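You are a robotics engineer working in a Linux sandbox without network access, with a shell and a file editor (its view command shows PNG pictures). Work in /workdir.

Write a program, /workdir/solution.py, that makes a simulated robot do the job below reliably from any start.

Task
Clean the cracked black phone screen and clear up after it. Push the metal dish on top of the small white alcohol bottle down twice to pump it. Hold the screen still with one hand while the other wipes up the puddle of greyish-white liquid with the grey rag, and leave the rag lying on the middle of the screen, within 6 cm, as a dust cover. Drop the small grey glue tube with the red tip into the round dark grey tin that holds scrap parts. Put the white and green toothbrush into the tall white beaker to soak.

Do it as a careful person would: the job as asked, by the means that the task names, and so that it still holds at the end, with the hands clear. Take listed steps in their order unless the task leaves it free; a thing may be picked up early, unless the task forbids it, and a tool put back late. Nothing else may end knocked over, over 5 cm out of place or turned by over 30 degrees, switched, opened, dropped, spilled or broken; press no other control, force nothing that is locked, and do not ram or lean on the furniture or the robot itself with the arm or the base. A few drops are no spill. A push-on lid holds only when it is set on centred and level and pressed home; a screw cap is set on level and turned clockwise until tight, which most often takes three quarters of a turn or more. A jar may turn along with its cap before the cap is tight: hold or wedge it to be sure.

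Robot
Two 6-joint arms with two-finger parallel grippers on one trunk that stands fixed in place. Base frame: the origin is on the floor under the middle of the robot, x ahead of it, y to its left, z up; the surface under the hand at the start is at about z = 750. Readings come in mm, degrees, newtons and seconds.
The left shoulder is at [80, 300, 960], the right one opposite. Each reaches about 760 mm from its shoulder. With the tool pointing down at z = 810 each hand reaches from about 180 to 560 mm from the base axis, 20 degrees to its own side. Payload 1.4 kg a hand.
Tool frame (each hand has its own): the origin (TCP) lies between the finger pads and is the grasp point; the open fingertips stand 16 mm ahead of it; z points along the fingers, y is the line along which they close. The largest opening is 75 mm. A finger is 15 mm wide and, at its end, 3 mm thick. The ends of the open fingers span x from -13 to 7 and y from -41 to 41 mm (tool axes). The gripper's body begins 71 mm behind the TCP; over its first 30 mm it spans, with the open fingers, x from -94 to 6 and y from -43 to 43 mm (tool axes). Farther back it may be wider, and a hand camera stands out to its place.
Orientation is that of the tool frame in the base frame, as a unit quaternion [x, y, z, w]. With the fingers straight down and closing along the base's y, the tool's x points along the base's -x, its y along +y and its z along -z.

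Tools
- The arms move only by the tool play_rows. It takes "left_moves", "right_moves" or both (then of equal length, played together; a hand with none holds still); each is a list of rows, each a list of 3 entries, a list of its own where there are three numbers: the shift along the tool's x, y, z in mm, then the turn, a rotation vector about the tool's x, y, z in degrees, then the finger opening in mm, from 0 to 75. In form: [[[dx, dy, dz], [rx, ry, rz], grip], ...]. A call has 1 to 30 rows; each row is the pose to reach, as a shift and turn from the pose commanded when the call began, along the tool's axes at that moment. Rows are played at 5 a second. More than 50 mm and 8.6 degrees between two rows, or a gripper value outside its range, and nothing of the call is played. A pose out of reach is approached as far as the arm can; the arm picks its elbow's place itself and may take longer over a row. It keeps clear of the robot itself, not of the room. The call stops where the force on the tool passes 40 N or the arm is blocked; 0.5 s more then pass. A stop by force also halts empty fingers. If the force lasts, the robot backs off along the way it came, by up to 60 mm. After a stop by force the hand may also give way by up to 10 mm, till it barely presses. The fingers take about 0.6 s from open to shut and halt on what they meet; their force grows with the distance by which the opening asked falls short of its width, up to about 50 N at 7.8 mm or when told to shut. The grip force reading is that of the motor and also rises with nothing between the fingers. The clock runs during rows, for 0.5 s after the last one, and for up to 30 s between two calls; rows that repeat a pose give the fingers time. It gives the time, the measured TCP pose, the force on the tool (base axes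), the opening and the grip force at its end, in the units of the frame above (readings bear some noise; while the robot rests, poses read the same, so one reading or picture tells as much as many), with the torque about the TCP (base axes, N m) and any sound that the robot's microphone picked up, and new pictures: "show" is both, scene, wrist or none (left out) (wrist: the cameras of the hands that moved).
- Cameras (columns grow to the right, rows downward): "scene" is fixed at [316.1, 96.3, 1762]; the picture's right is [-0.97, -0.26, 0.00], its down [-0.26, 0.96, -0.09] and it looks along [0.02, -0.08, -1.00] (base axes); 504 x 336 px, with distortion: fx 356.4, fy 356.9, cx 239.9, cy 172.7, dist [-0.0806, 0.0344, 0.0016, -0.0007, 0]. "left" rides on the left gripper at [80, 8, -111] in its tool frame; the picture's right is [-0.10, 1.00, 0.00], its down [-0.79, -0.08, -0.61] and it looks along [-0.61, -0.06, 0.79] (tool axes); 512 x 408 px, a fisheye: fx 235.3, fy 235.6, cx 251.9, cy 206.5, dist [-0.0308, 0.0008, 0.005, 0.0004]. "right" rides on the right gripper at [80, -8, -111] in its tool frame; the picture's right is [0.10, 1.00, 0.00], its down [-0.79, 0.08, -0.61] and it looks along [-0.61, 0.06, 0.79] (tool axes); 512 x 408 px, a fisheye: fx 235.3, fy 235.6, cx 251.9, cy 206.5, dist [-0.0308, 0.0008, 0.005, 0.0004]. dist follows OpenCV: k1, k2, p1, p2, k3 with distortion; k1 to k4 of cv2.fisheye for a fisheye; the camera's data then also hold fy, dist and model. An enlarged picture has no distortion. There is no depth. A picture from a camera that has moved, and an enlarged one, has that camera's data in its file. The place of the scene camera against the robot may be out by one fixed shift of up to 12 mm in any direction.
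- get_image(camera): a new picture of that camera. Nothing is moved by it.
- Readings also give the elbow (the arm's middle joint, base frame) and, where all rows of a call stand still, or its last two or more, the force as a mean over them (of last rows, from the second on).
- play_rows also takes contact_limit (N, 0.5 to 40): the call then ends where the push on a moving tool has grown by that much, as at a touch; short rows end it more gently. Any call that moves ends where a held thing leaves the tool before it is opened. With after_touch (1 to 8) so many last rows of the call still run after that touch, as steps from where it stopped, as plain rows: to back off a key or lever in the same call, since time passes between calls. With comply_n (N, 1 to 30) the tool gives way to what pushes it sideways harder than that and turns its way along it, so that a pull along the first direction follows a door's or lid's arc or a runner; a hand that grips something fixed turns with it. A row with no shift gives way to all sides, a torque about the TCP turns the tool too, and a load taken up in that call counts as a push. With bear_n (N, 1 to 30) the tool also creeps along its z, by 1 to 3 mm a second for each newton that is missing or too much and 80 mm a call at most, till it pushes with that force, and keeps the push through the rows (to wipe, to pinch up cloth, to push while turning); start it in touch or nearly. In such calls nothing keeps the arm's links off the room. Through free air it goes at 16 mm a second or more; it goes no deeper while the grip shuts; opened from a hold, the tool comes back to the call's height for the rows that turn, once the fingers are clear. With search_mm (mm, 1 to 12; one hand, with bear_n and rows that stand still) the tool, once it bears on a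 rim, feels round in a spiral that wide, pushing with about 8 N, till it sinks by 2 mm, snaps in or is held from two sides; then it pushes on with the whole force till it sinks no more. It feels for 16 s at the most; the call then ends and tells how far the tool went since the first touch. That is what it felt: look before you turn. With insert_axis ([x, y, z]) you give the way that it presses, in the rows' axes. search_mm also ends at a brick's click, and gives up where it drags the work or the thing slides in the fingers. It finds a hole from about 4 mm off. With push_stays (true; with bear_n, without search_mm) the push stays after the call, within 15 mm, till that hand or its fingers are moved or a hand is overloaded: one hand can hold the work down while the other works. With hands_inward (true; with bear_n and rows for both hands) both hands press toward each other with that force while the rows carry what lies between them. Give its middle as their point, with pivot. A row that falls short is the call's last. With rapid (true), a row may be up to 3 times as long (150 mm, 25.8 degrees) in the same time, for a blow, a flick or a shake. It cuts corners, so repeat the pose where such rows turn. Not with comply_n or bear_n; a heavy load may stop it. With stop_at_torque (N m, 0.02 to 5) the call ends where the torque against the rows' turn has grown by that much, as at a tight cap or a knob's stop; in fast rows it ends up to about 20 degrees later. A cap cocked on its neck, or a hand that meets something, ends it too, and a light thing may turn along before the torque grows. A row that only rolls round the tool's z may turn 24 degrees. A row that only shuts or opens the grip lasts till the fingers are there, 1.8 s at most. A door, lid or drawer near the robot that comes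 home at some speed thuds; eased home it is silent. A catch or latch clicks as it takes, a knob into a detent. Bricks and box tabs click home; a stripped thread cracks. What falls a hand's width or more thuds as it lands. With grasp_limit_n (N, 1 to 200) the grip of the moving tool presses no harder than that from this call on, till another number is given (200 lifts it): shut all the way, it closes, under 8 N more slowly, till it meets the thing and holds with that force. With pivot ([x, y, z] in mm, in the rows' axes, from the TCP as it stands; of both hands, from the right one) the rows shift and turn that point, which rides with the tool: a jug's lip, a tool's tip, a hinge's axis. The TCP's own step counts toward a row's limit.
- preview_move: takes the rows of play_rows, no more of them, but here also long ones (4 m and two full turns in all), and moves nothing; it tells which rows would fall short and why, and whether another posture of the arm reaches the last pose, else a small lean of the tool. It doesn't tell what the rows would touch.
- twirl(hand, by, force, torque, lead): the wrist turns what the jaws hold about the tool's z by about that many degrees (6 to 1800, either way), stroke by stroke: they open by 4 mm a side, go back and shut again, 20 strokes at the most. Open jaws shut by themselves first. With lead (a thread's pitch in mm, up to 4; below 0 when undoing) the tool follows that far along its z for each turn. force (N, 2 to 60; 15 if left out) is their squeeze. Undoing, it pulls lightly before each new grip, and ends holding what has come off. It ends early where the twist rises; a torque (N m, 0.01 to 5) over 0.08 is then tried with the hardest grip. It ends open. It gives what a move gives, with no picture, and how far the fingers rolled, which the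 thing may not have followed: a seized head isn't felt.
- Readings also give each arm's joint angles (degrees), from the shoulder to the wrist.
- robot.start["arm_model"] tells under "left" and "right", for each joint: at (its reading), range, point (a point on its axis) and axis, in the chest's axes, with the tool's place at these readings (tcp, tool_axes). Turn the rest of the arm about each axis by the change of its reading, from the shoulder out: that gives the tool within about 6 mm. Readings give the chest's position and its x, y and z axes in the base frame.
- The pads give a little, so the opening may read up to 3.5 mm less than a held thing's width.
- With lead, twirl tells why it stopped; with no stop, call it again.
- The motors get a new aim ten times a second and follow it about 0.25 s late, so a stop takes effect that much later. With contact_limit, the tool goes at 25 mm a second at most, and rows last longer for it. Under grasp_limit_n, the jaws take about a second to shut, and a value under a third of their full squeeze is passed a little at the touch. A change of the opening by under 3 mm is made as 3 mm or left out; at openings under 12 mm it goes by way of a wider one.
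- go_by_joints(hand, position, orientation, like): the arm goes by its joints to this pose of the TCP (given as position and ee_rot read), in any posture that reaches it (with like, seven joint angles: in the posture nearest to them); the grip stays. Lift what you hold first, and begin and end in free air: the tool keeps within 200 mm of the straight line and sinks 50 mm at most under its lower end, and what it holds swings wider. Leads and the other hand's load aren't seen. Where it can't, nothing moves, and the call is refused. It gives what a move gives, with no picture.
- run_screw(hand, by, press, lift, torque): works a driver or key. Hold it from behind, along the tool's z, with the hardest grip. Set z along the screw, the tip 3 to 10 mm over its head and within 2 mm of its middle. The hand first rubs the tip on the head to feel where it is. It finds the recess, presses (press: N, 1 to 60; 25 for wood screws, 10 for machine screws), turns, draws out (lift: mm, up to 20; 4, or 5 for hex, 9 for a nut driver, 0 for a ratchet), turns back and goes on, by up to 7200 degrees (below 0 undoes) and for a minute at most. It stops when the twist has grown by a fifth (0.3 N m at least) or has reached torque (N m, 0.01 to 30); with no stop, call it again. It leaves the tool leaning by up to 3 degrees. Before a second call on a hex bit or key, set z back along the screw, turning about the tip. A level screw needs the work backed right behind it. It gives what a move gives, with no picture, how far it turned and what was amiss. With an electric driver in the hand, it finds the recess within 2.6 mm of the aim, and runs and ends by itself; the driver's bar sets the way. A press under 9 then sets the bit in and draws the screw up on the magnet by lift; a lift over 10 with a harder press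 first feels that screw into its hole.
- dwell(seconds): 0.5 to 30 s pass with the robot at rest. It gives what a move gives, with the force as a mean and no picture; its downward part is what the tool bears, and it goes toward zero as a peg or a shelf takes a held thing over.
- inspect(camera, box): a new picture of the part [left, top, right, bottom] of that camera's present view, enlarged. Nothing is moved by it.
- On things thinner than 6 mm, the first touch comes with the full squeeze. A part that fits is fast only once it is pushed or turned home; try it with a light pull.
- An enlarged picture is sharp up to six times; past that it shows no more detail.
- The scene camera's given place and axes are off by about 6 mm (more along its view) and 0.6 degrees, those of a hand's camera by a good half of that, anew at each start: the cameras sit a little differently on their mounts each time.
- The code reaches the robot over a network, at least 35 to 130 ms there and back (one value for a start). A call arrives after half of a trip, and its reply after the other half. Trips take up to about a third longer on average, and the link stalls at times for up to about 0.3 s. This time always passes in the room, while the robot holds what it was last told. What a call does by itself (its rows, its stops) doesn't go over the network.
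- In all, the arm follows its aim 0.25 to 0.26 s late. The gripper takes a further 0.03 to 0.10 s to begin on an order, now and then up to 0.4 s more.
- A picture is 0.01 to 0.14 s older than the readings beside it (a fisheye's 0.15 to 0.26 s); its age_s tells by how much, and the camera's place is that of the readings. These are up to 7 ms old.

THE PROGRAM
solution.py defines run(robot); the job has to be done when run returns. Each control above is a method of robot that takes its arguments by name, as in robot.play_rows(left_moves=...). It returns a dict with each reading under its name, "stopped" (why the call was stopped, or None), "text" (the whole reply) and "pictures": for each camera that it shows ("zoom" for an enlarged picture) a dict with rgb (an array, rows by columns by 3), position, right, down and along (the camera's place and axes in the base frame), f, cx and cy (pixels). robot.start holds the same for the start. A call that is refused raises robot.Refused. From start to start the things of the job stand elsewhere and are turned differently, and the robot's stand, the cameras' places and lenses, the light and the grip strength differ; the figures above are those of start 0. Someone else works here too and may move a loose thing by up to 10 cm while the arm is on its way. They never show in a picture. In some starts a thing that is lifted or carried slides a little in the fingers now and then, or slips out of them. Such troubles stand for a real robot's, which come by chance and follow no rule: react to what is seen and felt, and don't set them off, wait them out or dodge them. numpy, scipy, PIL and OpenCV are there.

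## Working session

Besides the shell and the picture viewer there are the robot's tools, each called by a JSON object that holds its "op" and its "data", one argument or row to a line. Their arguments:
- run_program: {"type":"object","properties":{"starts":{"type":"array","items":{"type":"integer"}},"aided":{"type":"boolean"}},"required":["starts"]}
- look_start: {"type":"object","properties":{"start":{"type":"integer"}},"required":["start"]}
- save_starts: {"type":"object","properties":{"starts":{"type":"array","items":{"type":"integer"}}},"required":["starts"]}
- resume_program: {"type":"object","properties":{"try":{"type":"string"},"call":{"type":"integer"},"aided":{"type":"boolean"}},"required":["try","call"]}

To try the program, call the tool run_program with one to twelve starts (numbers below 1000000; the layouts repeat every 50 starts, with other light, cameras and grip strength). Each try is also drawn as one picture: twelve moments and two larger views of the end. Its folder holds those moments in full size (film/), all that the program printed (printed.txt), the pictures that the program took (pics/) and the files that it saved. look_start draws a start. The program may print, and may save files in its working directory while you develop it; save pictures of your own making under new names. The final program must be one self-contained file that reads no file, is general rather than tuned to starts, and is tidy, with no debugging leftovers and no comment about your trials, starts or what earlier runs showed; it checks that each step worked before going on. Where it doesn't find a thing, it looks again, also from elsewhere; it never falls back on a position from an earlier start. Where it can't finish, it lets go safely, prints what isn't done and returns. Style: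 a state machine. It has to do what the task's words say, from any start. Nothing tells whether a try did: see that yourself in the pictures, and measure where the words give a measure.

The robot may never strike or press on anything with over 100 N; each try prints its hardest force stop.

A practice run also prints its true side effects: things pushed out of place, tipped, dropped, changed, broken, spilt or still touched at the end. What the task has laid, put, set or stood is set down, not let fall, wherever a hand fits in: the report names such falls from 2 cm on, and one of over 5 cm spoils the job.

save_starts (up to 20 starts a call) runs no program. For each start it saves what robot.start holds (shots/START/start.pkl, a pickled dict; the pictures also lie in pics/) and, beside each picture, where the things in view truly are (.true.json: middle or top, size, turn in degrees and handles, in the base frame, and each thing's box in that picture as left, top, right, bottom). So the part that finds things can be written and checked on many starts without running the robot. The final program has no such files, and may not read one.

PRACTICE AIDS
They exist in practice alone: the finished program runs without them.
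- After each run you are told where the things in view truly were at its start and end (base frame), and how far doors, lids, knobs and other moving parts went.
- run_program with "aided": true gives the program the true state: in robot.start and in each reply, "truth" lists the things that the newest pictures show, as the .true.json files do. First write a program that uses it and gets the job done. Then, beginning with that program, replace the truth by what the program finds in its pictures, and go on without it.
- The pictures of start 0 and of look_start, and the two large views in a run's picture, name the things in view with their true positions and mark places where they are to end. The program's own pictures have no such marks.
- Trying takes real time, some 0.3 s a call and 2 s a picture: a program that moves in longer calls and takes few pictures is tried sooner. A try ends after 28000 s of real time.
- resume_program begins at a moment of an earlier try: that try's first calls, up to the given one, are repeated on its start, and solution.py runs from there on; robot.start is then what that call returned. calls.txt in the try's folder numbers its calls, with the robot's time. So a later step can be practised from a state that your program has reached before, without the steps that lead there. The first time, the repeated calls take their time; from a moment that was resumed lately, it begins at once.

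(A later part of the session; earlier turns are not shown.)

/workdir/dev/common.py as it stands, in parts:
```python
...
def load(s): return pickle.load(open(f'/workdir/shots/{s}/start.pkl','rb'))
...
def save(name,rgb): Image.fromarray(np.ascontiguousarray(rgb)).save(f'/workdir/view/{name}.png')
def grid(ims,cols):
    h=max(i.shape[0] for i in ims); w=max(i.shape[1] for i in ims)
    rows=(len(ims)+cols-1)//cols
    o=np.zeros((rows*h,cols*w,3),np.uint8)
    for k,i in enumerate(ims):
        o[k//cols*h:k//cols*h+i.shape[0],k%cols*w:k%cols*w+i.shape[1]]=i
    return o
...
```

View /workdir/view/g1.png

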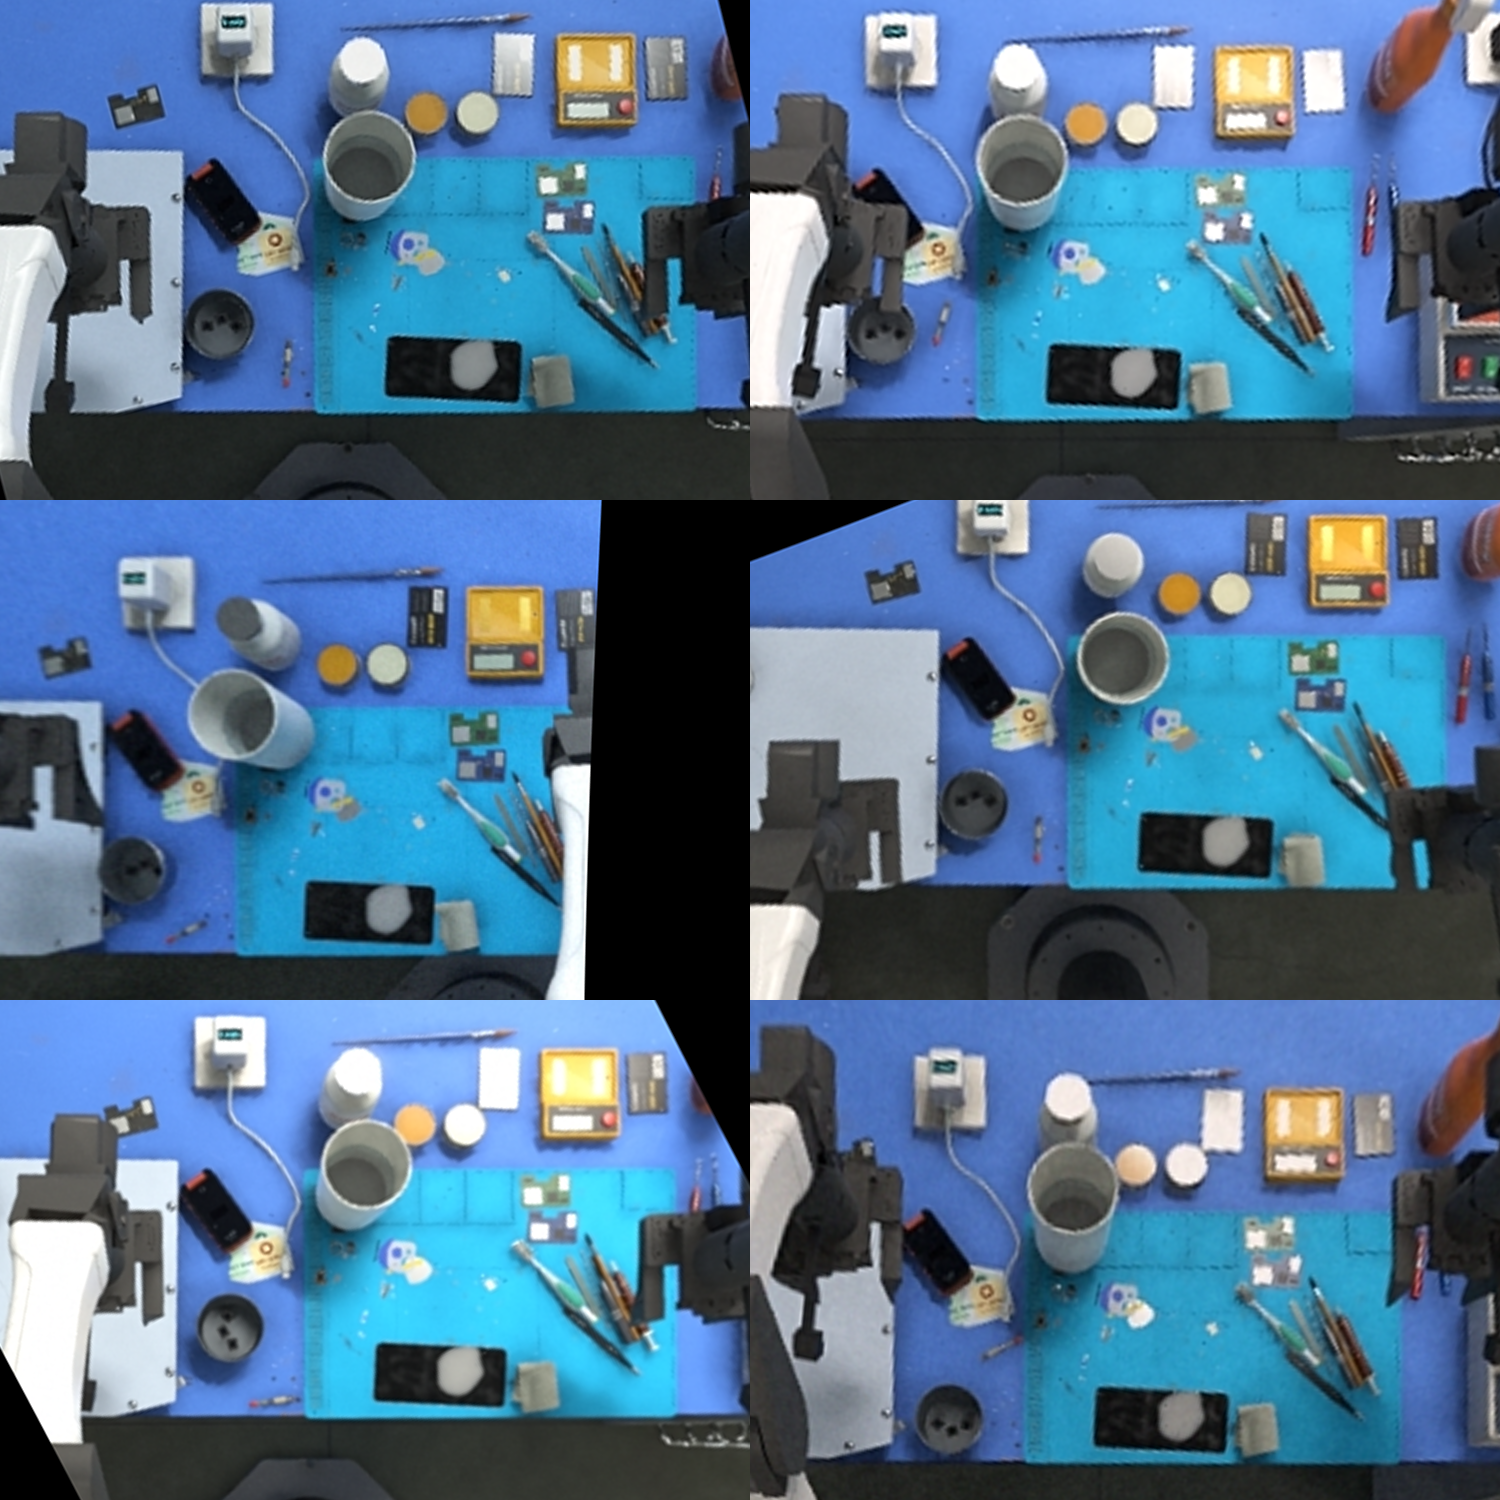

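View /workdir/view/g2.png

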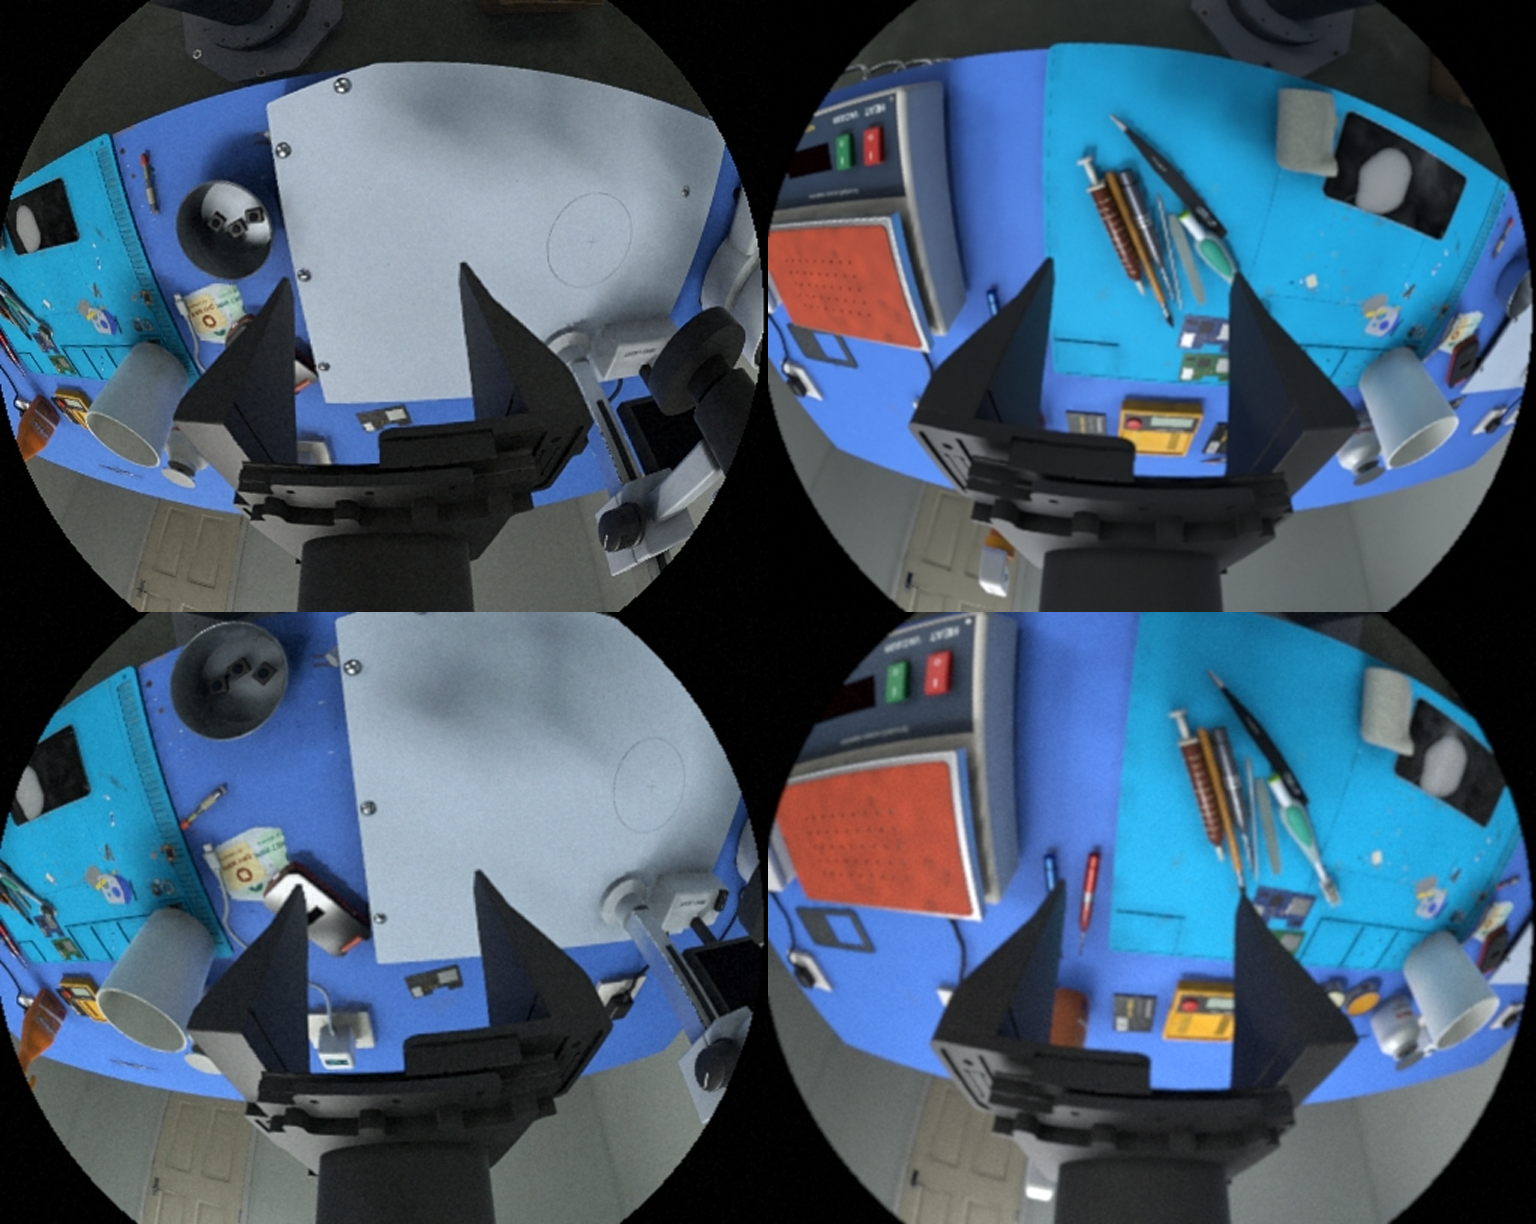

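```bash
cd /workdir; cat > solution.py <<'E'
import numpy as np, pickle, time
from scipy.spatial.transform import Rotation as Rot
LOG=[]
def pose(r,h): return np.array(r[h+'_position'],float), Rot.from_quat(r[h+'_ee_rot']).as_matrix()
def frame(yaw,tilt=0,lean=0):
    return (Rot.from_euler('z',yaw,degrees=True)*Rot.from_euler('y',-tilt,degrees=True)*Rot.from_euler('x',lean,degrees=True)).as_matrix()@np.diag([-1.,1,-1])
class B:
    def __init__(s,robot): s.r=robot; s.last=robot.start; s.grip={'left':75,'right':75}
    def rows(s,h,p,R,grip=None,step=35,n=None):
        p0,R0=pose(s.last,h)
        if grip is not None: s.grip[h]=grip
        d=R0.T@(np.array(p)-p0); w=Rot.from_matrix(R0.T@R).as_rotvec(degrees=True)
        n=n or int(max(np.linalg.norm(d)/step,np.linalg.norm(w)/7,1)+1)
        return [[list(d*k/n),list(w*k/n),s.grip[h]] for k in range(1,n+1)]
    def move(s,h,p,R,grip=None,step=35,**kw):
        s.last=s.r.play_rows(**{h+'_moves':s.rows(h,p,R,grip,step)},**kw)
        q,Q=pose(s.last,h)
        print(h,'to',np.round(p),'err',np.round(q-p,1),np.round(Rot.from_matrix(Q@R.T).as_rotvec(degrees=True),1),'F',s.last[h+'_wrist_force'],'J',s.last[h+'_joint angles'],s.last['stopped'],s.last['time_s'])
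        LOG.append(s.last); return s.last
def run(robot):
    b=B(robot)
    print(robot.start.keys())
    b.move('left',[330,330,960],frame(0))
    print(b.last['text']); print(b.last.keys())
    b.move('right',[330,-420,960],frame(0))
    r=robot.get_image(camera='scene'); LOG.append(r); print(r['text'])
    for box in ([90,30,290,250],[200,80,284,170],[180,40,264,100],[180,190,264,246],[95,115,179,171]):
        r=robot.inspect(camera='scene',box=box); LOG.append(r); print(r['text'],{k:(v if k!='rgb' else v.shape) for k,v in r['pictures']['zoom'].items()})
    b.move('right',[440,-240,880],frame(45),show='wrist')
    b.move('right',[440,-240,880],frame(45),show='wrist')
    r=robot.inspect(camera='right',box=[170,80,340,220]); LOG.append(r); print(r['text'],{k:(v if k!='rgb' else v.shape) for k,v in r['pictures']['zoom'].items()})
    b.move('right',[333,-199,850],frame(0),show='wrist')
    b.move('right',[333,-199,850],frame(0),grip=0,show='wrist')
    b.move('left',[355,108,850],frame(0),show='wrist')
    b.move('left',[355,108,850],frame(0),grip=0,show='wrist')
    b.move('left',[355,108,960],frame(0),grip=75)
    b.move('left',[600,60,960],frame(-25,50),show='both')
    print(robot.preview_move(left_moves=b.rows('left',[725,25,860],frame(-25,40),n=3))['text'])
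    b.move('left',[380,160,960],frame(-90,75),show='both')
    b.move('right',[380,-100,950],frame(0,0),show='both')
    r=robot.get_image(camera='left'); LOG.append(r)
    pickle.dump(LOG,open('log.pkl','wb'))
E
```

```text
(no output)
```

{"op": "run_program", "data": {
  "starts": [0],
  "aided": true
}}

```text
start 0: the program ran to its end; ended at 21 s after 21 calls; force stops 0; side effects: none; picture: runs/004_start0/film.png
truly, at the start (base frame, mm): alcohol dish middle [675.0, 25.0, 843.0], slid to -0.0 (shut 0.0, open 7.0); grey cleaning rag middle [333.0, -199.0, 767.0], its own corners [[302.0, -185.0, 762.0], [317.0, -173.0, 756.0], [308.0, -184.0, 756.0], [310.0, -199.0, 755.0]], 30% lying open; cracked phone screen middle [347.0, -87.0, 754.0], turned -93.0 degrees; small glue tube middle [355.0, 108.0, 754.0], turned -4.0 degrees; scrap tin middle [400.0, 185.0, 768.0], turned -90.0 degrees; cleaning brush middle [458.0, -224.0, 761.0], turned 45.0 degrees; waste water beaker middle [565.0, 20.0, 811.0], turned -90.0 degrees; cross precision screwdriver middle [437.0, -290.0, 759.0], turned 26.0 degrees; tweezer leaf middle [389.0, -279.0, 757.0], turned to -0.0 degrees (shut 0.0, open 3.0); flux syringe middle [430.0, -317.0, 759.0], turned 26.0 degrees; black tweezers middle [387.0, -282.0, 754.0], turned -132.0 degrees; flux brush middle [452.0, -294.0, 756.0], turned 26.0 degrees; steel probe middle [448.0, -274.0, 755.0], turned 18.0 degrees; nylon pry stick middle [452.0, -260.0, 754.0], turned 26.0 degrees; dead camera module middle [400.0, 202.0, 757.0], turned -90.0 degrees; dead camera module middle [408.0, 185.0, 757.0], turned -70.0 degrees
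truly, at the end (base frame, mm): alcohol dish middle [675.0, 25.0, 843.0], slid to -0.0 (shut 0.0, open 7.0); grey cleaning rag middle [333.0, -199.0, 767.0], its own corners [[302.0, -185.0, 762.0], [317.0, -173.0, 756.0], [308.0, -184.0, 756.0], [310.0, -199.0, 755.0]], 30% lying open; cracked phone screen middle [347.0, -87.0, 754.0], turned -93.0 degrees; small glue tube middle [355.0, 108.0, 754.0], turned -4.0 degrees; scrap tin middle [400.0, 185.0, 768.0], turned -90.0 degrees; cleaning brush middle [458.0, -224.0, 761.0], turned 45.0 degrees; waste water beaker middle [565.0, 20.0, 811.0], turned -90.0 degrees; dead camera module middle [400.0, 168.0, 757.0], turned -50.0 degrees; dead camera module middle [408.0, 185.0, 757.0], turned -70.0 degrees; dead camera module middle [400.0, 202.0, 757.0], turned -90.0 degrees; glass chip middle [459.0, -106.0, 753.0], turned -90.0 degrees; silicone repair mat middle [447.0, -148.0, 753.0], turned -90.0 degrees; sim card middle [456.0, -148.0, 753.0], turned -90.0 degrees; sim eject pin middle [461.0, -149.0, 753.0], turned -90.0 degrees; steel opening pick middle [474.0, -61.0, 753.0], turned -90.0 degrees; side key middle [449.0, -23.0, 754.0], turned -90.0 degrees
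truly, parts that move: alcohol dish slides from 0 (shut) to 7 (open) mm: -0 at the start, -0 to -0 on the way, -0 at the end; tweezer leaf turns from 0 (shut) to 3 (open) degrees: -0 at the start, -0 to -0 on the way, -0 at the end; microscope head slides from 0 (shut) to 30 (open) mm: 30 at the start, 30 to 30 on the way, 30 at the end; heat switch turns from -9 (shut) to 9 (open) degrees: -9 at the start, -9 to -9 on the way, -9 at the end; vacuum switch turns from -9 (shut) to 9 (open) degrees: -9 at the start, -9 to -9 on the way, -9 at the end; focus knob turns from 0 (shut) to 270 (open) degrees: 269.8 at the start, 269.8 to 269.8 on the way, 269.8 at the end; temperature dial turns from 0 (shut) to 270 (open) degrees: -0 at the start, -0 to -0 on the way, -0 at the end
0.9963]), 'f': 1922.9, 'cx': 349.7, 'cy': 725.3, 'age_s': 0.077, 'rgb': (332, 504, 3)}
5.90 times; it has an f, cx and cy of its own {'position': array([ 316.1,   96.3, 1762. ]), 'right': array([-0.9654, -0.261 ,  0.    ]), 'down': array([-0.26  ,  0.9618, -0.086 ]), 'along': array([ 0.0224, -0.083 , -0.9963]), 'f': 2104.0, 'cx': 358.1, 'cy': -102.2, 'age_s': 0.08, 'rgb': (332, 504, 3)}
5.83 times; it has an f, cx and cy of its own {'position': array([ 316.1,   96.3, 1762. ]), 'right': array([-0.9654, -0.261 ,  0.    ]), 'down': array([-0.26  ,  0.9618, -0.086 ]), 'along': array([ 0.0224, -0.083 , -0.9963]), 'f': 2077.9, 'cx': 858.3, 'cy': 341.5, 'age_s': 0.074, 'rgb': (332, 504, 3)}
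right to [ 440 -240  880] err [ 1.8  0.7 10.1] [ 0.5 -1.4 -0.4] F [-8.2, -2.8, -0.4] J [12.4, 34.4, 0.0, 80.0, 64.2, 89.8, -32.1] None 5.3
right to [ 440 -240  880] err [ 1.  -0.6  2. ] [-0.  -0.3  0. ] F [-1.8, -1.4, 0.7] J [12.4, 35.7, 0.0, 80.0, 64.0, 90.1, -32.7] None 6.2
2.54 times; it has an f, cx and cy of its own {'position': array([ 389.4, -304.3,  992.2]), 'right': array([-0.774 ,  0.6332, -0.0029]), 'down': array([0.4983, 0.612 , 0.6141]), 'along': array([ 0.3907,  0.4738, -0.7892]), 'f': 596.5, 'cx': 245.5, 'cy': 428.8, 'age_s': 0.228, 'rgb': (512, 512, 3)}
right to [ 333 -199  850] err [-0.1 -2.9 -4.7] [-0.5  1.1  0.6] F [5.6, 1.4, 0.3] J [17.3, 21.3, 0.0, 111.2, 48.8, 90.0, 16.6] None 8.3
right to [ 333 -199  850] err [-0.7  0.7 -0.5] [ 0.  -0.2  0.2] F [3.2, 1.4, 1.0] J [17.9, 19.7, 0.0, 112.1, 48.0, 90.0, 17.6] None 9.8
left to [355 108 850] err [-6.1  1.5  3.5] [-0.5  0.2 -0.2] F [-6.4, 4.5, -0.2] J [29.6, 29.5, 0.0, 96.6, 53.8, 89.6, 29.4] None 11.9
left to [355 108 850] err [ 0.9  0.4 -1.1] [ 0.5  0.1 -0.2] F [-5.0, 3.4, -0.6] J [29.6, 31.6, 0.0, 94.6, 54.2, 90.3, 29.4] None 12.9
left to [355 108 960] err [ 0.3  1.5 -8.5] [0.8 0.6 0.1] F [-0.7, 0.7, -3.0] J [29.5, 27.2, 0.0, 77.3, 76.4, 90.4, 29.6] None 14.3
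left to [600  60 960] err [-2.2 -1.8 12.9] [-0.6 -0.5  0.3] F [1.4, -2.1, 0.5] J [24.0, 37.1, 0.0, 69.3, 22.8, 89.3, -0.2] None 16.6
left hand would fall short: row 2, 3 (row 2: the arm is stretched; short by 33.0 mm and 2.0 degrees; no clear posture reaches the last pose from here)
left to [380 160 960] err [-0.7  0.7 -4.3] [ 0.7  0.1 -0.4] F [-4.9, -3.7, -1.3] J [-1.6, 16.7, 0.0, 109.5, 60.7, 15.8, -97.1] None 19.3
right to [ 380 -100  950] err [-0.7 -1.8  3.3] [ 0.6 -0.7  0. ] F [-7.7, -3.3, -2.1] J [28.6, 31.6, 0.0, 70.1, 77.4, 89.8, 28.6] None 20.9
```

```bash
cd /workdir; ls runs/004_start0 runs/004_start0/*/; head -c 3500 runs/004_start0/printed.txt; cat runs/004_start0/calls.txt | cut -c1-200 | head -8; cd dev; cat > a3.py <<'E'
from common import *
L=pickle.load(open('../runs/004_start0/log.pkl','rb'))
ims=[]
for i,r in enumerate(L):
    for c,p in r['pictures'].items():
        print(i,c,p['rgb'].shape); ims.append(p['rgb'])
save('g1',grid(ims[:6],3)); save('g2',grid(ims[6:],4))
E
python3 a3.py
```

```text
runs/004_start0:
calls.txt
film
film.png
log.pkl
pics
printed.txt
solution.py

runs/004_start0/film/:
00_0s.png
01_3s.png
02_3s.png
03_8s.png
04_14s.png
05_14s.png
06_17s.png
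07_17s.png
08_19s.png
09_21s.png
10_21s.png
11_21s.png

runs/004_start0/pics/:
000_left.json
000_left.png
000_right.json
000_right.png
000_scene.json
000_scene.png
003_scene.json
003_scene.png
004_zoom.json
004_zoom.png
005_zoom.json
005_zoom.png
006_zoom.json
006_zoom.png
007_zoom.json
007_zoom.png
008_zoom.json
008_zoom.png
009_right.json
009_right.png
010_right.json
010_right.png
011_zoom.json
011_zoom.png
012_right.json
012_right.png
014_right.json
014_right.png
015_left.json
015_left.png
016_left.json
016_left.png
019_left.json
019_left.png
019_scene.json
019_scene.png
021_left.json
021_left.png
021_scene.json
021_scene.png
022_right.json
022_right.png
022_scene.json
022_scene.png
023_left.json
023_left.png
dict_keys(['stopped', 'text', 'time_s', 'left_position', 'left_ee_rot', 'left_wrist_force', 'left_torque', 'left_gripper_width', 'left_gripper_force', 'left_joint angles', 'left_elbow', 'right_position', 'right_ee_rot', 'right_wrist_force', 'right_torque', 'right_gripper_width', 'right_gripper_force', 'right_joint angles', 'right_elbow', 'chest position', 'chest axes', 'truth', 'pictures', 'arm_model'])
left to [330 330 960] err [ 2.9 -1.5 -2. ] [-0.3 -0.2  0.1] F [0.4, -1.1, 0.0] J [-5.3, 10.1, 0.0, 98.6, 71.2, 89.7, -5.3] None 1.4
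time_s: 1.4
left_position: [332.9, 328.5, 958.0]
left_ee_rot: [-0.001, 1.0, -0.003, 0.002]
left_wrist_force: [0.4, -1.1, 0.0]
left_torque: [-0.02, -0.03, 0.04]
left_gripper_width: 75.1
left_gripper_force: 0.1
left_joint angles: [-5.3, 10.1, 0.0, 98.6, 71.2, 89.7, -5.3]
left_elbow: [126.0, 305.9, 1220.1]
right_position: [398.1, -299.4, 884.3]
right_ee_rot: [-0.006, 1.0, -0.004, 0.002]
right_wrist_force: [1.0, -0.1, -0.4]
right_torque: [0.03, 0.03, 0.03]
right_gripper_width: 75.1
right_gripper_force: 0.1
right_joint angles: [0.4, 26.8, 0.0, 93.2, 59.7, 90.4, -0.3]
right_elbow: [199.0, -299.0, 1196.0]
left joints allow a turn about the tool's z of: [120.0, -130.0]
chest position: [0.1, -0.2, 959.7]
chest axes: [[1.0, 0.0, 0.0], [0.0, 1.0, 0.0], [0.0, 0.0, 1.0]]
dict_keys(['stopped', 'text', 'time_s', 'left_position', 'left_ee_rot', 'left_wrist_force', 'left_torque', 'left_gripper_width', 'left_gripper_force', 'left_joint angles', 'left_elbow', 'right_position', 'right_ee_rot', 'right_wrist_force', 'right_torque', 'right_gripper_width', 'right_gripper_force', 'right_joint angles', 'right_elbow', "left joints allow a turn about the tool's z of", 'chest position', 'chest axes', 'truth', 'pictures'])
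right to [ 330 -420  960] err [-1.7  0.1 -4.6] [-0.2  1.1 -0.2] F [-0.2, 1.7, -2.8] J [-20.8, 14.7, 0.0, 93.8, 72.5, 90.6, -20.6] None 2.9
taken
1.48 times; it has an f, cx and cy of its own {'position': array([ 316.1,   96.3, 1762. ]), 'right': array([-0.9654, -0.261 ,  0.    ]), 'down': array([-0.26  ,  0.9618, -0.086 ]), 'along': array([ 0.0224, -0.083 , -0.9963]), 'f': 526.4, 'cx': 327.8, 'cy': 216.1, 'age_s': 0.08, 'rgb': (332, 504, 3)}
3.66 times; it has an f, cx and cy of its own {'position': array([ 316.1,   96.3, 1762. ]), 'right': array([-0.9654, -0.261 ,  0.    ]), 'down': array([-0.26  ,  0.9618, -0.086 ]), 'along': array([ 0.0224, -0.083 , -0.9963]), 'f': 1305.0, 'cx': 244.0, 'cy': 341.7, 'age_s': 0.084, 'rgb': (332, 504, 3)}
5.40 times; it has an f, cx and cy of its own {'position': array([ 316.1,   96.3, 1762. ]), 'right': array([-0.9654, -0.261 ,  0.    ]), 'down': array([-0.26  ,  0.9618, -0.086 ]), 'along': array([ 0.0224, -0.083 , -0.9963]), 'f': 1922.9, 'cx': 349.7, 'cy': 725.3, 'age_s': 0.077, 'rgb': (332, 504, 3)}
5.90 times; it has an f, cx and cy of its own {'position': array([ 316.1,   96.3, 1762. ]), 'right': array([-0.9654, -0.261 ,  0.    ]), 'down': array([-0.26  ,  0.9618, -0.086 ]), 'along': array([ 0.0224, -0.083 , -0.9963]), 'f': 2104.0, 'cx': 358.1, 'cy': -102.2, 'age_s': 0.08, 'rgb': (332, 504, 3)}
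5.83 times; it has an f, cx and cy of its own {'position': array([ 316.1,   96.3, 1762. ]), 'right': array([-0.9654, -0.261 ,  0.    ]), 'down': array([-0.26  ,  0.9618, -0.086 ]), 'along': array([ 0.0224, -0.083 , -0.9963]), 'f': 2077.9, 'cx': 858.3, 'cy': 341.5, 'age_s': 0.074, 'rgb': (332, 504, 3)}
right to [ 440 -240  880] err [ 1.8  0.7 10.1] [ 0.5 -1.4 -0.4] F [-8.2, -2.8, -0.4] J [121 1.4 s play_rows
2 2.9 s play_rows
3 3.0 s get_image
4 3.0 s inspect
5 3.1 s inspect
6 3.2 s inspect
7 3.2 s inspect
8 3.3 s inspect
2 scene (336, 504, 3)
3 zoom (332, 504, 3)
4 zoom (332, 504, 3)
5 zoom (332, 504, 3)
6 zoom (332, 504, 3)
7 zoom (332, 504, 3)
8 right (408, 512, 3)
9 right (408, 512, 3)
10 zoom (512, 512, 3)
11 right (408, 512, 3)
12 right (408, 512, 3)
13 left (408, 512, 3)
14 left (408, 512, 3)
16 scene (336, 504, 3)
16 left (408, 512, 3)
17 scene (336, 504, 3)
17 left (408, 512, 3)
18 scene (336, 504, 3)
18 right (408, 512, 3)
19 left (408, 512, 3)
```

View /workdir/view/g1.png

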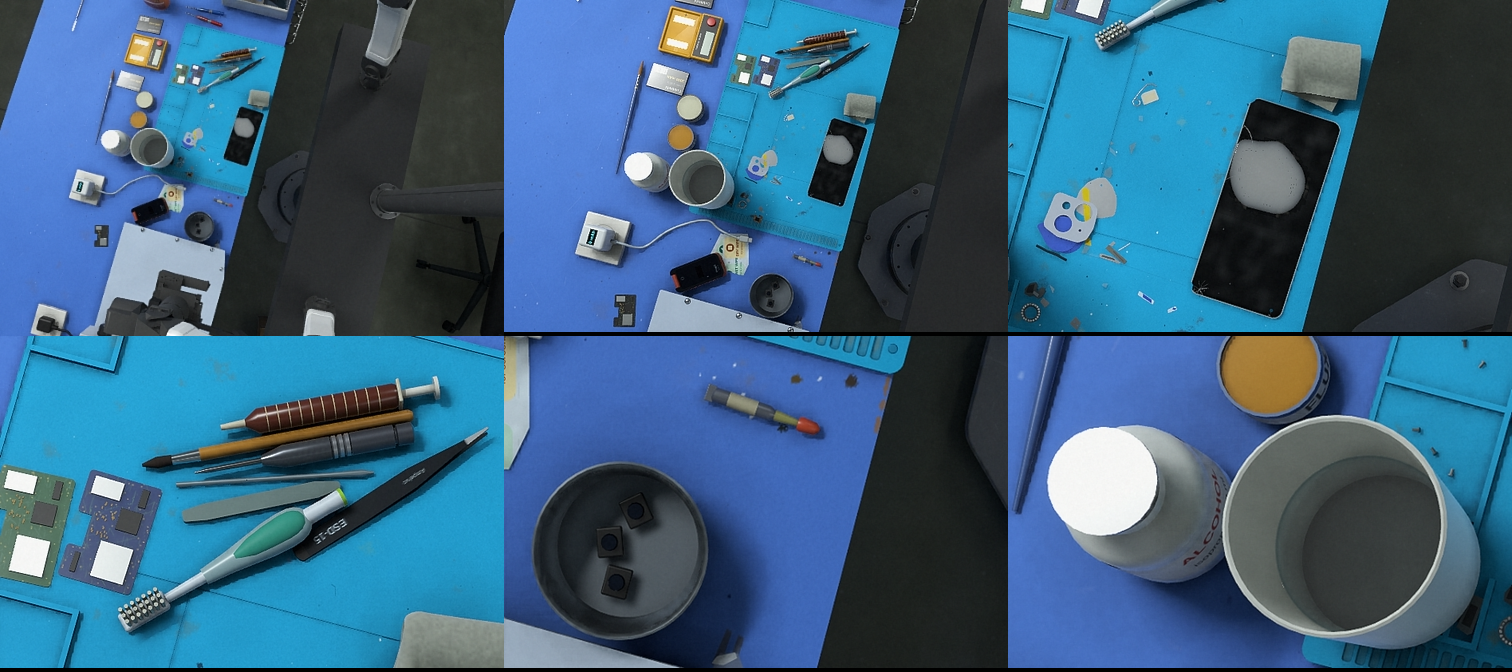

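View /workdir/view/g2.png

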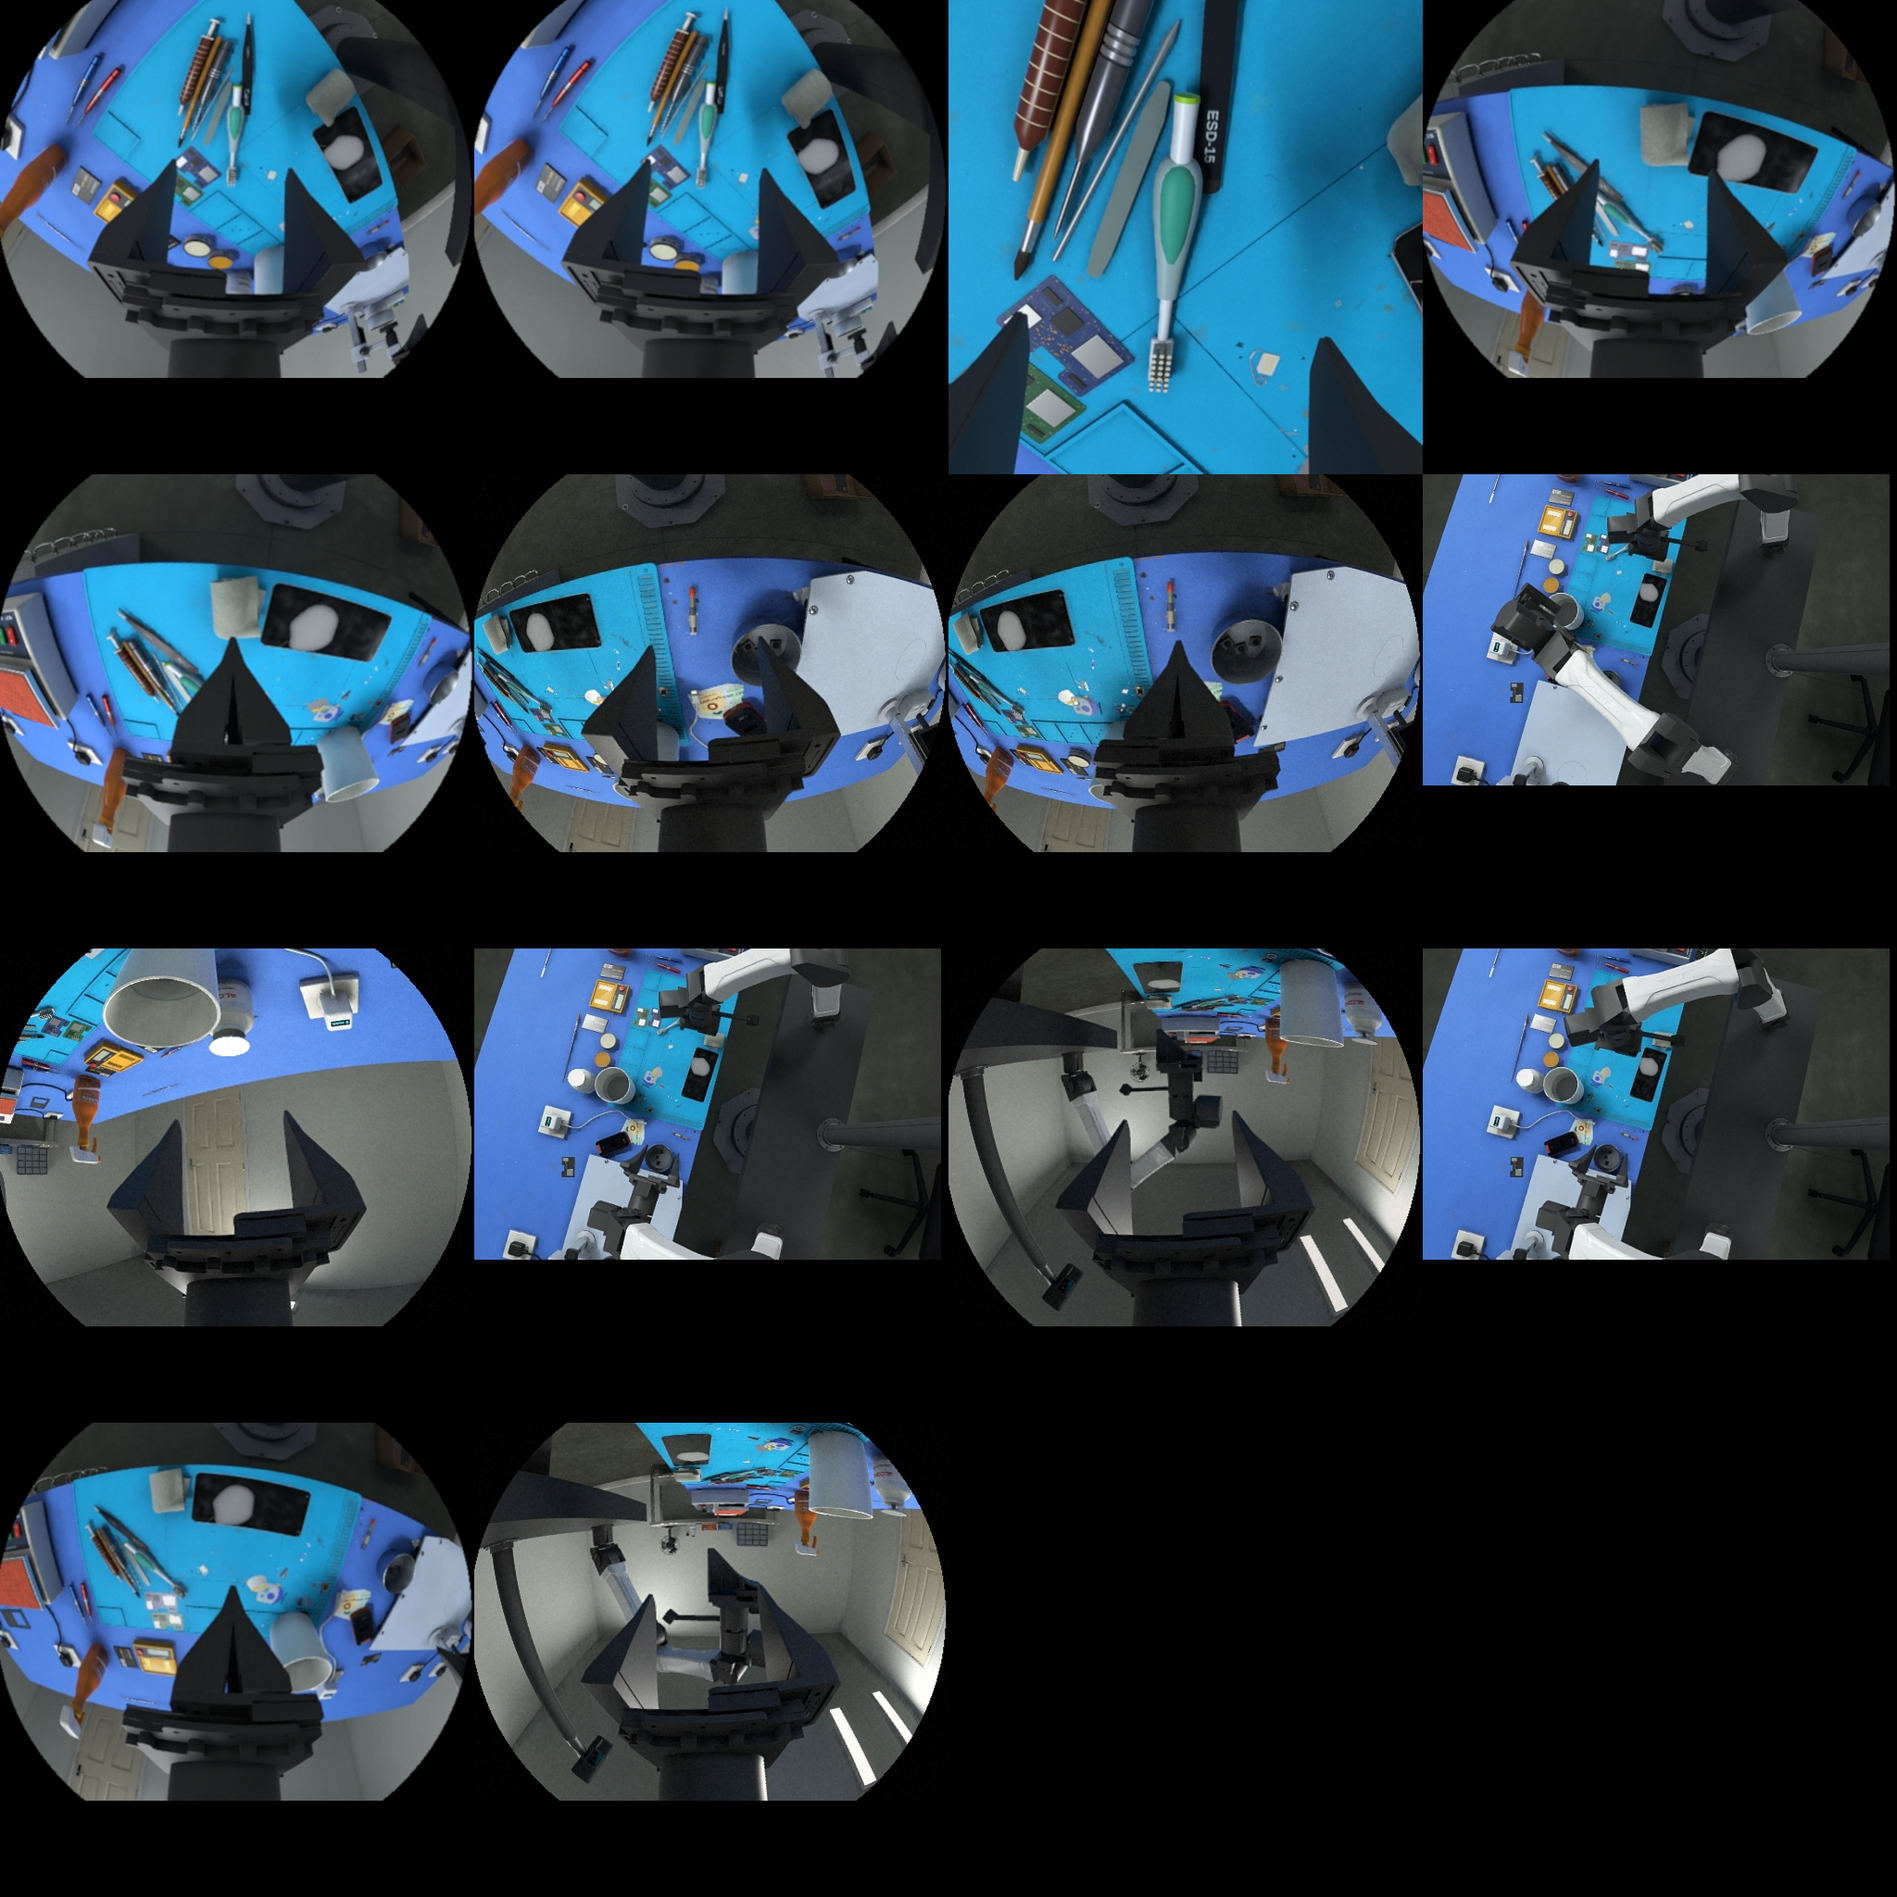

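```bash
cd /workdir/dev; cat > kin.py <<'E'
from common import *
from scipy.spatial.transform import Rotation as Rot
def frame(yaw,tilt=0,lean=0,roll=0):
    return (Rot.from_euler('z',yaw,degrees=True)*Rot.from_euler('y',-tilt,degrees=True)*Rot.from_euler('x',lean,degrees=True)).as_matrix()@np.diag([-1.,1,-1])@Rot.from_euler('z',roll,degrees=True).as_matrix()
def rod(a,t):
    K=np.array([[0,-a[2],a[1]],[a[2],0,-a[0]],[-a[1],a[0],0]])
    return np.eye(3)+np.sin(t)*K+(1-np.cos(t))*K@K
class Arm:
    def __init__(s,start,h):
        m=start['arm_model'][h]; c=np.array(start['chest position'])
        s.idx=[i for i,a in enumerate(m['axis']) if np.linalg.norm(a)>.5]
        s.at=np.array(m['at'])[s.idx]; s.rng=np.array(m['range'])[s.idx]
        s.pt=np.array(m['point'])[s.idx]+c; s.ax=np.array(m['axis'])[s.idx]; s.ax/=np.linalg.norm(s.ax,axis=1)[:,None]
        s.tcp=np.array(m['tcp'])+c; s.R=Rot.from_matrix(np.array(m['tool_axes']).T).as_matrix()
    def fk(s,q):
        R=np.eye(3); t=np.zeros(3); P=[];A=[]
        for i in range(6):
            P.append(R@s.pt[i]+t); A.append(R@s.ax[i])
            Ri=rod(s.ax[i],np.radians(q[i]-s.at[i]))
            t=t+R@(s.pt[i]-Ri@s.pt[i]); R=R@Ri
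        return R@s.tcp+t,R@s.R,np.array(P),np.array(A)
    def ik(s,p,R,q=None,margin=3,it=40):
        q=np.array(s.at if q is None else q,float)
        lo=s.rng[:,0]+margin; hi=s.rng[:,1]-margin
        for _ in range(it):
            p0,R0,P,A=s.fk(q)
            e=np.r_[p-p0,200*Rot.from_matrix(R@R0.T).as_rotvec()]
            if np.linalg.norm(e)<.3: break
            J=np.r_[np.cross(A,p0-P).T,200*A.T]
            d=np.linalg.solve(J.T@J+100*np.eye(6),J.T@e)
            d*=min(1,.4/np.abs(d).max())
            q=np.clip(q+np.degrees(d),lo,hi)
        return q,np.linalg.norm(e)
if __name__=='__main__':
    st=load(0); L=pickle.load(open('../runs/004_start0/log.pkl','rb'))
    for h in ['left','right']:
        a=Arm(st,h)
        for r in L[-6:]:
            p,R,P,A=a.fk(np.array(r[h+'_joint angles'])[a.idx])
            print(h,(p-r[h+'_position']).round(1),Rot.from_matrix(R@Rot.from_quat(r[h+'_ee_rot']).as_matrix().T).as_rotvec(degrees=True).round(1))
    a=Arm(st,'left')
    for tgt in [(725,25,860),(675,25,860),(625,125,860)]:
        yaw=np.degrees(np.arctan2(tgt[1]-300,tgt[0]-60))
        for roll in [0,60,90,110,-90]:
            for t in range(0,91,5):
                q,e=a.ik(np.array(tgt,float),frame(yaw,t,0,roll))
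                if e<1 and q[2]>15: print(tgt,'roll',roll,'min tilt',t,q.round()); break
            else: print(tgt,roll,'no')
E
python3 kin.py; python3 - <<'E'
import sys; sys.path.insert(0,'/workdir/dev')
from common import *
L=pickle.load(open('/workdir/runs/004_start0/log.pkl','rb'))
p=L[19]['pictures']['left']
save('g1',cv2.resize(p['rgb'][120:300,180:340],None,fx=5,fy=5,interpolation=cv2.INTER_CUBIC))
E
```

```text
left [-0.5 -0.2 -0.8] [-0.   0.1  0. ]
left [ 0.  -0.4 -0.1] [-0.  0. -0.]
left [ 0.2  0.  -0.2] [-0.  -0.1  0. ]
left [-0.1 -0.3 -0.1] [-0.  -0.1  0.1]
left [-0.1 -0.4 -0.2] [-0.  -0.1  0.1]Traceback (most recent call last):
  File "/workdir/dev/kin.py", line 39, in <module>
    p,R,P,A=a.fk(np.array(r[h+'_joint angles'])[a.idx])
                          ~^^^^^^^^^^^^^^^^^^^
KeyError: 'left_joint angles'
```

View /workdir/view/g1.png

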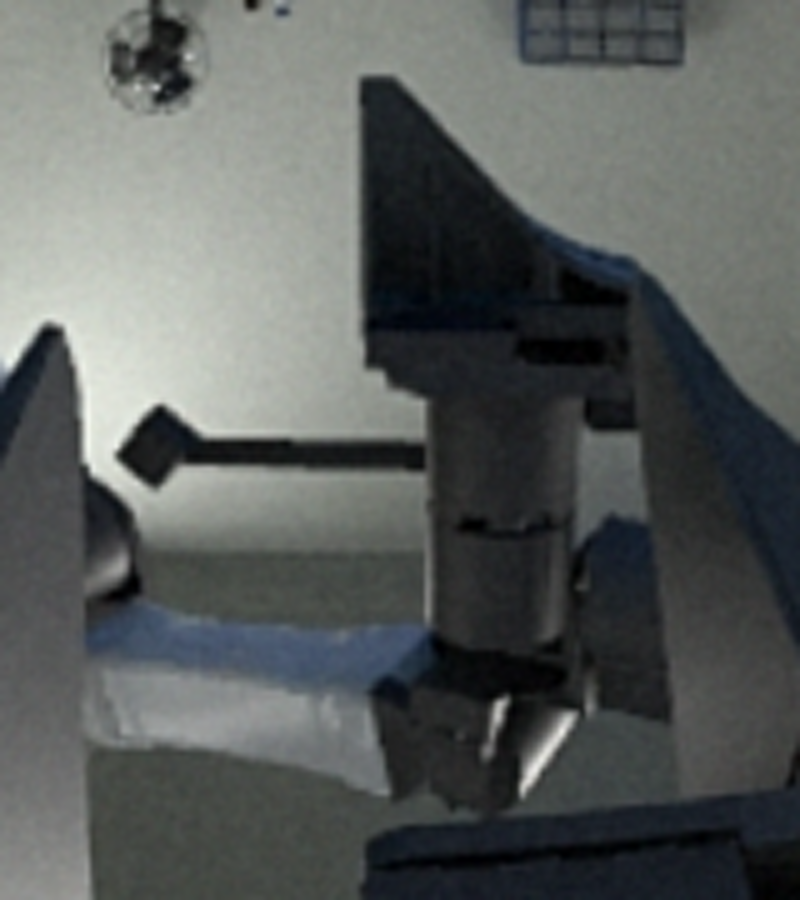

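```bash
cd /workdir/dev; sed -i 's/for r in L\[-6:\]:/for r in L[-3:-1]:/' kin.py; python3 kin.py; python3 -c "
import pickle
L=pickle.load(open('../runs/004_start0/log.pkl','rb'))
print(L[-1].keys(), L[3].keys()); print([t['name'] for t in L[-1]['truth']] if isinstance(L[-1]['truth'],list) else L[-1]['truth'].keys())
for r in L:
    T=r.get('truth')
    for t in (T if isinstance(T,list) else []):
        if 'bottle' in t['name'] or 'micros' in t['name']: print(t)
" | cut -c1-600 | sort | uniq | head
```

```text
left [-0.1 -0.3 -0.1] [-0.  -0.1  0.1]
left [-0.1 -0.4 -0.2] [-0.  -0.1  0.1]
right [ 0.1 -0.2 -0.1] [ 0.1  0.  -0. ]
right [ 0.2  0.4 -0.5] [ 0. -0. -0.]
(725, 25, 860) roll 0 min tilt 65 [22. 72. 41.  2. 90. -0.]
(725, 25, 860) roll 60 min tilt 60 [ 26.  74.  38.   9.  93. -58.]
(725, 25, 860) roll 90 min tilt 55 [ 27.  74.  37.  14.  94. -88.]
(725, 25, 860) roll 110 min tilt 50 [  27.   76.   33.   21.   93. -107.]
(725, 25, 860) roll -90 min tilt 55 [18. 74. 37. 14. 86. 88.]
(675, 25, 860) roll 0 min tilt 50 [24. 68. 37. 24. 90. -0.]
(675, 25, 860) roll 60 min tilt 45 [ 28.  70.  35.  30.  93. -57.]
(675, 25, 860) roll 90 min tilt 40 [ 29.  70.  35.  35.  93. -87.]
(675, 25, 860) roll 110 min tilt 35 [  28.   73.   28.   44.   92. -107.]
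(675, 25, 860) roll -90 min tilt 40 [20. 70. 35. 35. 87. 87.]
(625, 125, 860) roll 0 min tilt 30 [17. 64. 37. 49. 90. -0.]
(625, 125, 860) roll 60 min tilt 25 [ 21.  65.  35.  55.  92. -56.]
(625, 125, 860) roll 90 min tilt 20 [ 22.  65.  36.  59.  92. -86.]
(625, 125, 860) roll 110 min tilt 15 [  22.   69.   28.   69.   91. -106.]
(625, 125, 860) roll -90 min tilt 20 [12. 65. 36. 60. 88. 86.]
['alcohol dish', 'grey cleaning rag', 'cracked phone screen', 'small glue tube', 'scrap tin', 'cleaning brush', 'waste water beaker', 'dead camera module', 'dead camera module', 'dead camera module', 'glass chip', 'silicone repair mat', 'sim card', 'sim eject pin', 'steel opening pick', 'side key']
dict_keys(['stopped', 'text', 'taken', 'truth', 'pictures']) dict_keys(['stopped', 'text', '1.48 times; it has an f, cx and cy of its own', 'truth', 'pictures'])
{'name': 'microscope head', 'centre': [467.0, 470.0, 961.0], 'moves': 'slides', 'axis': [0.0, 0.0, 1.0], 'now': 30.0, 'shut_open': [0.0, 30.0]}
```

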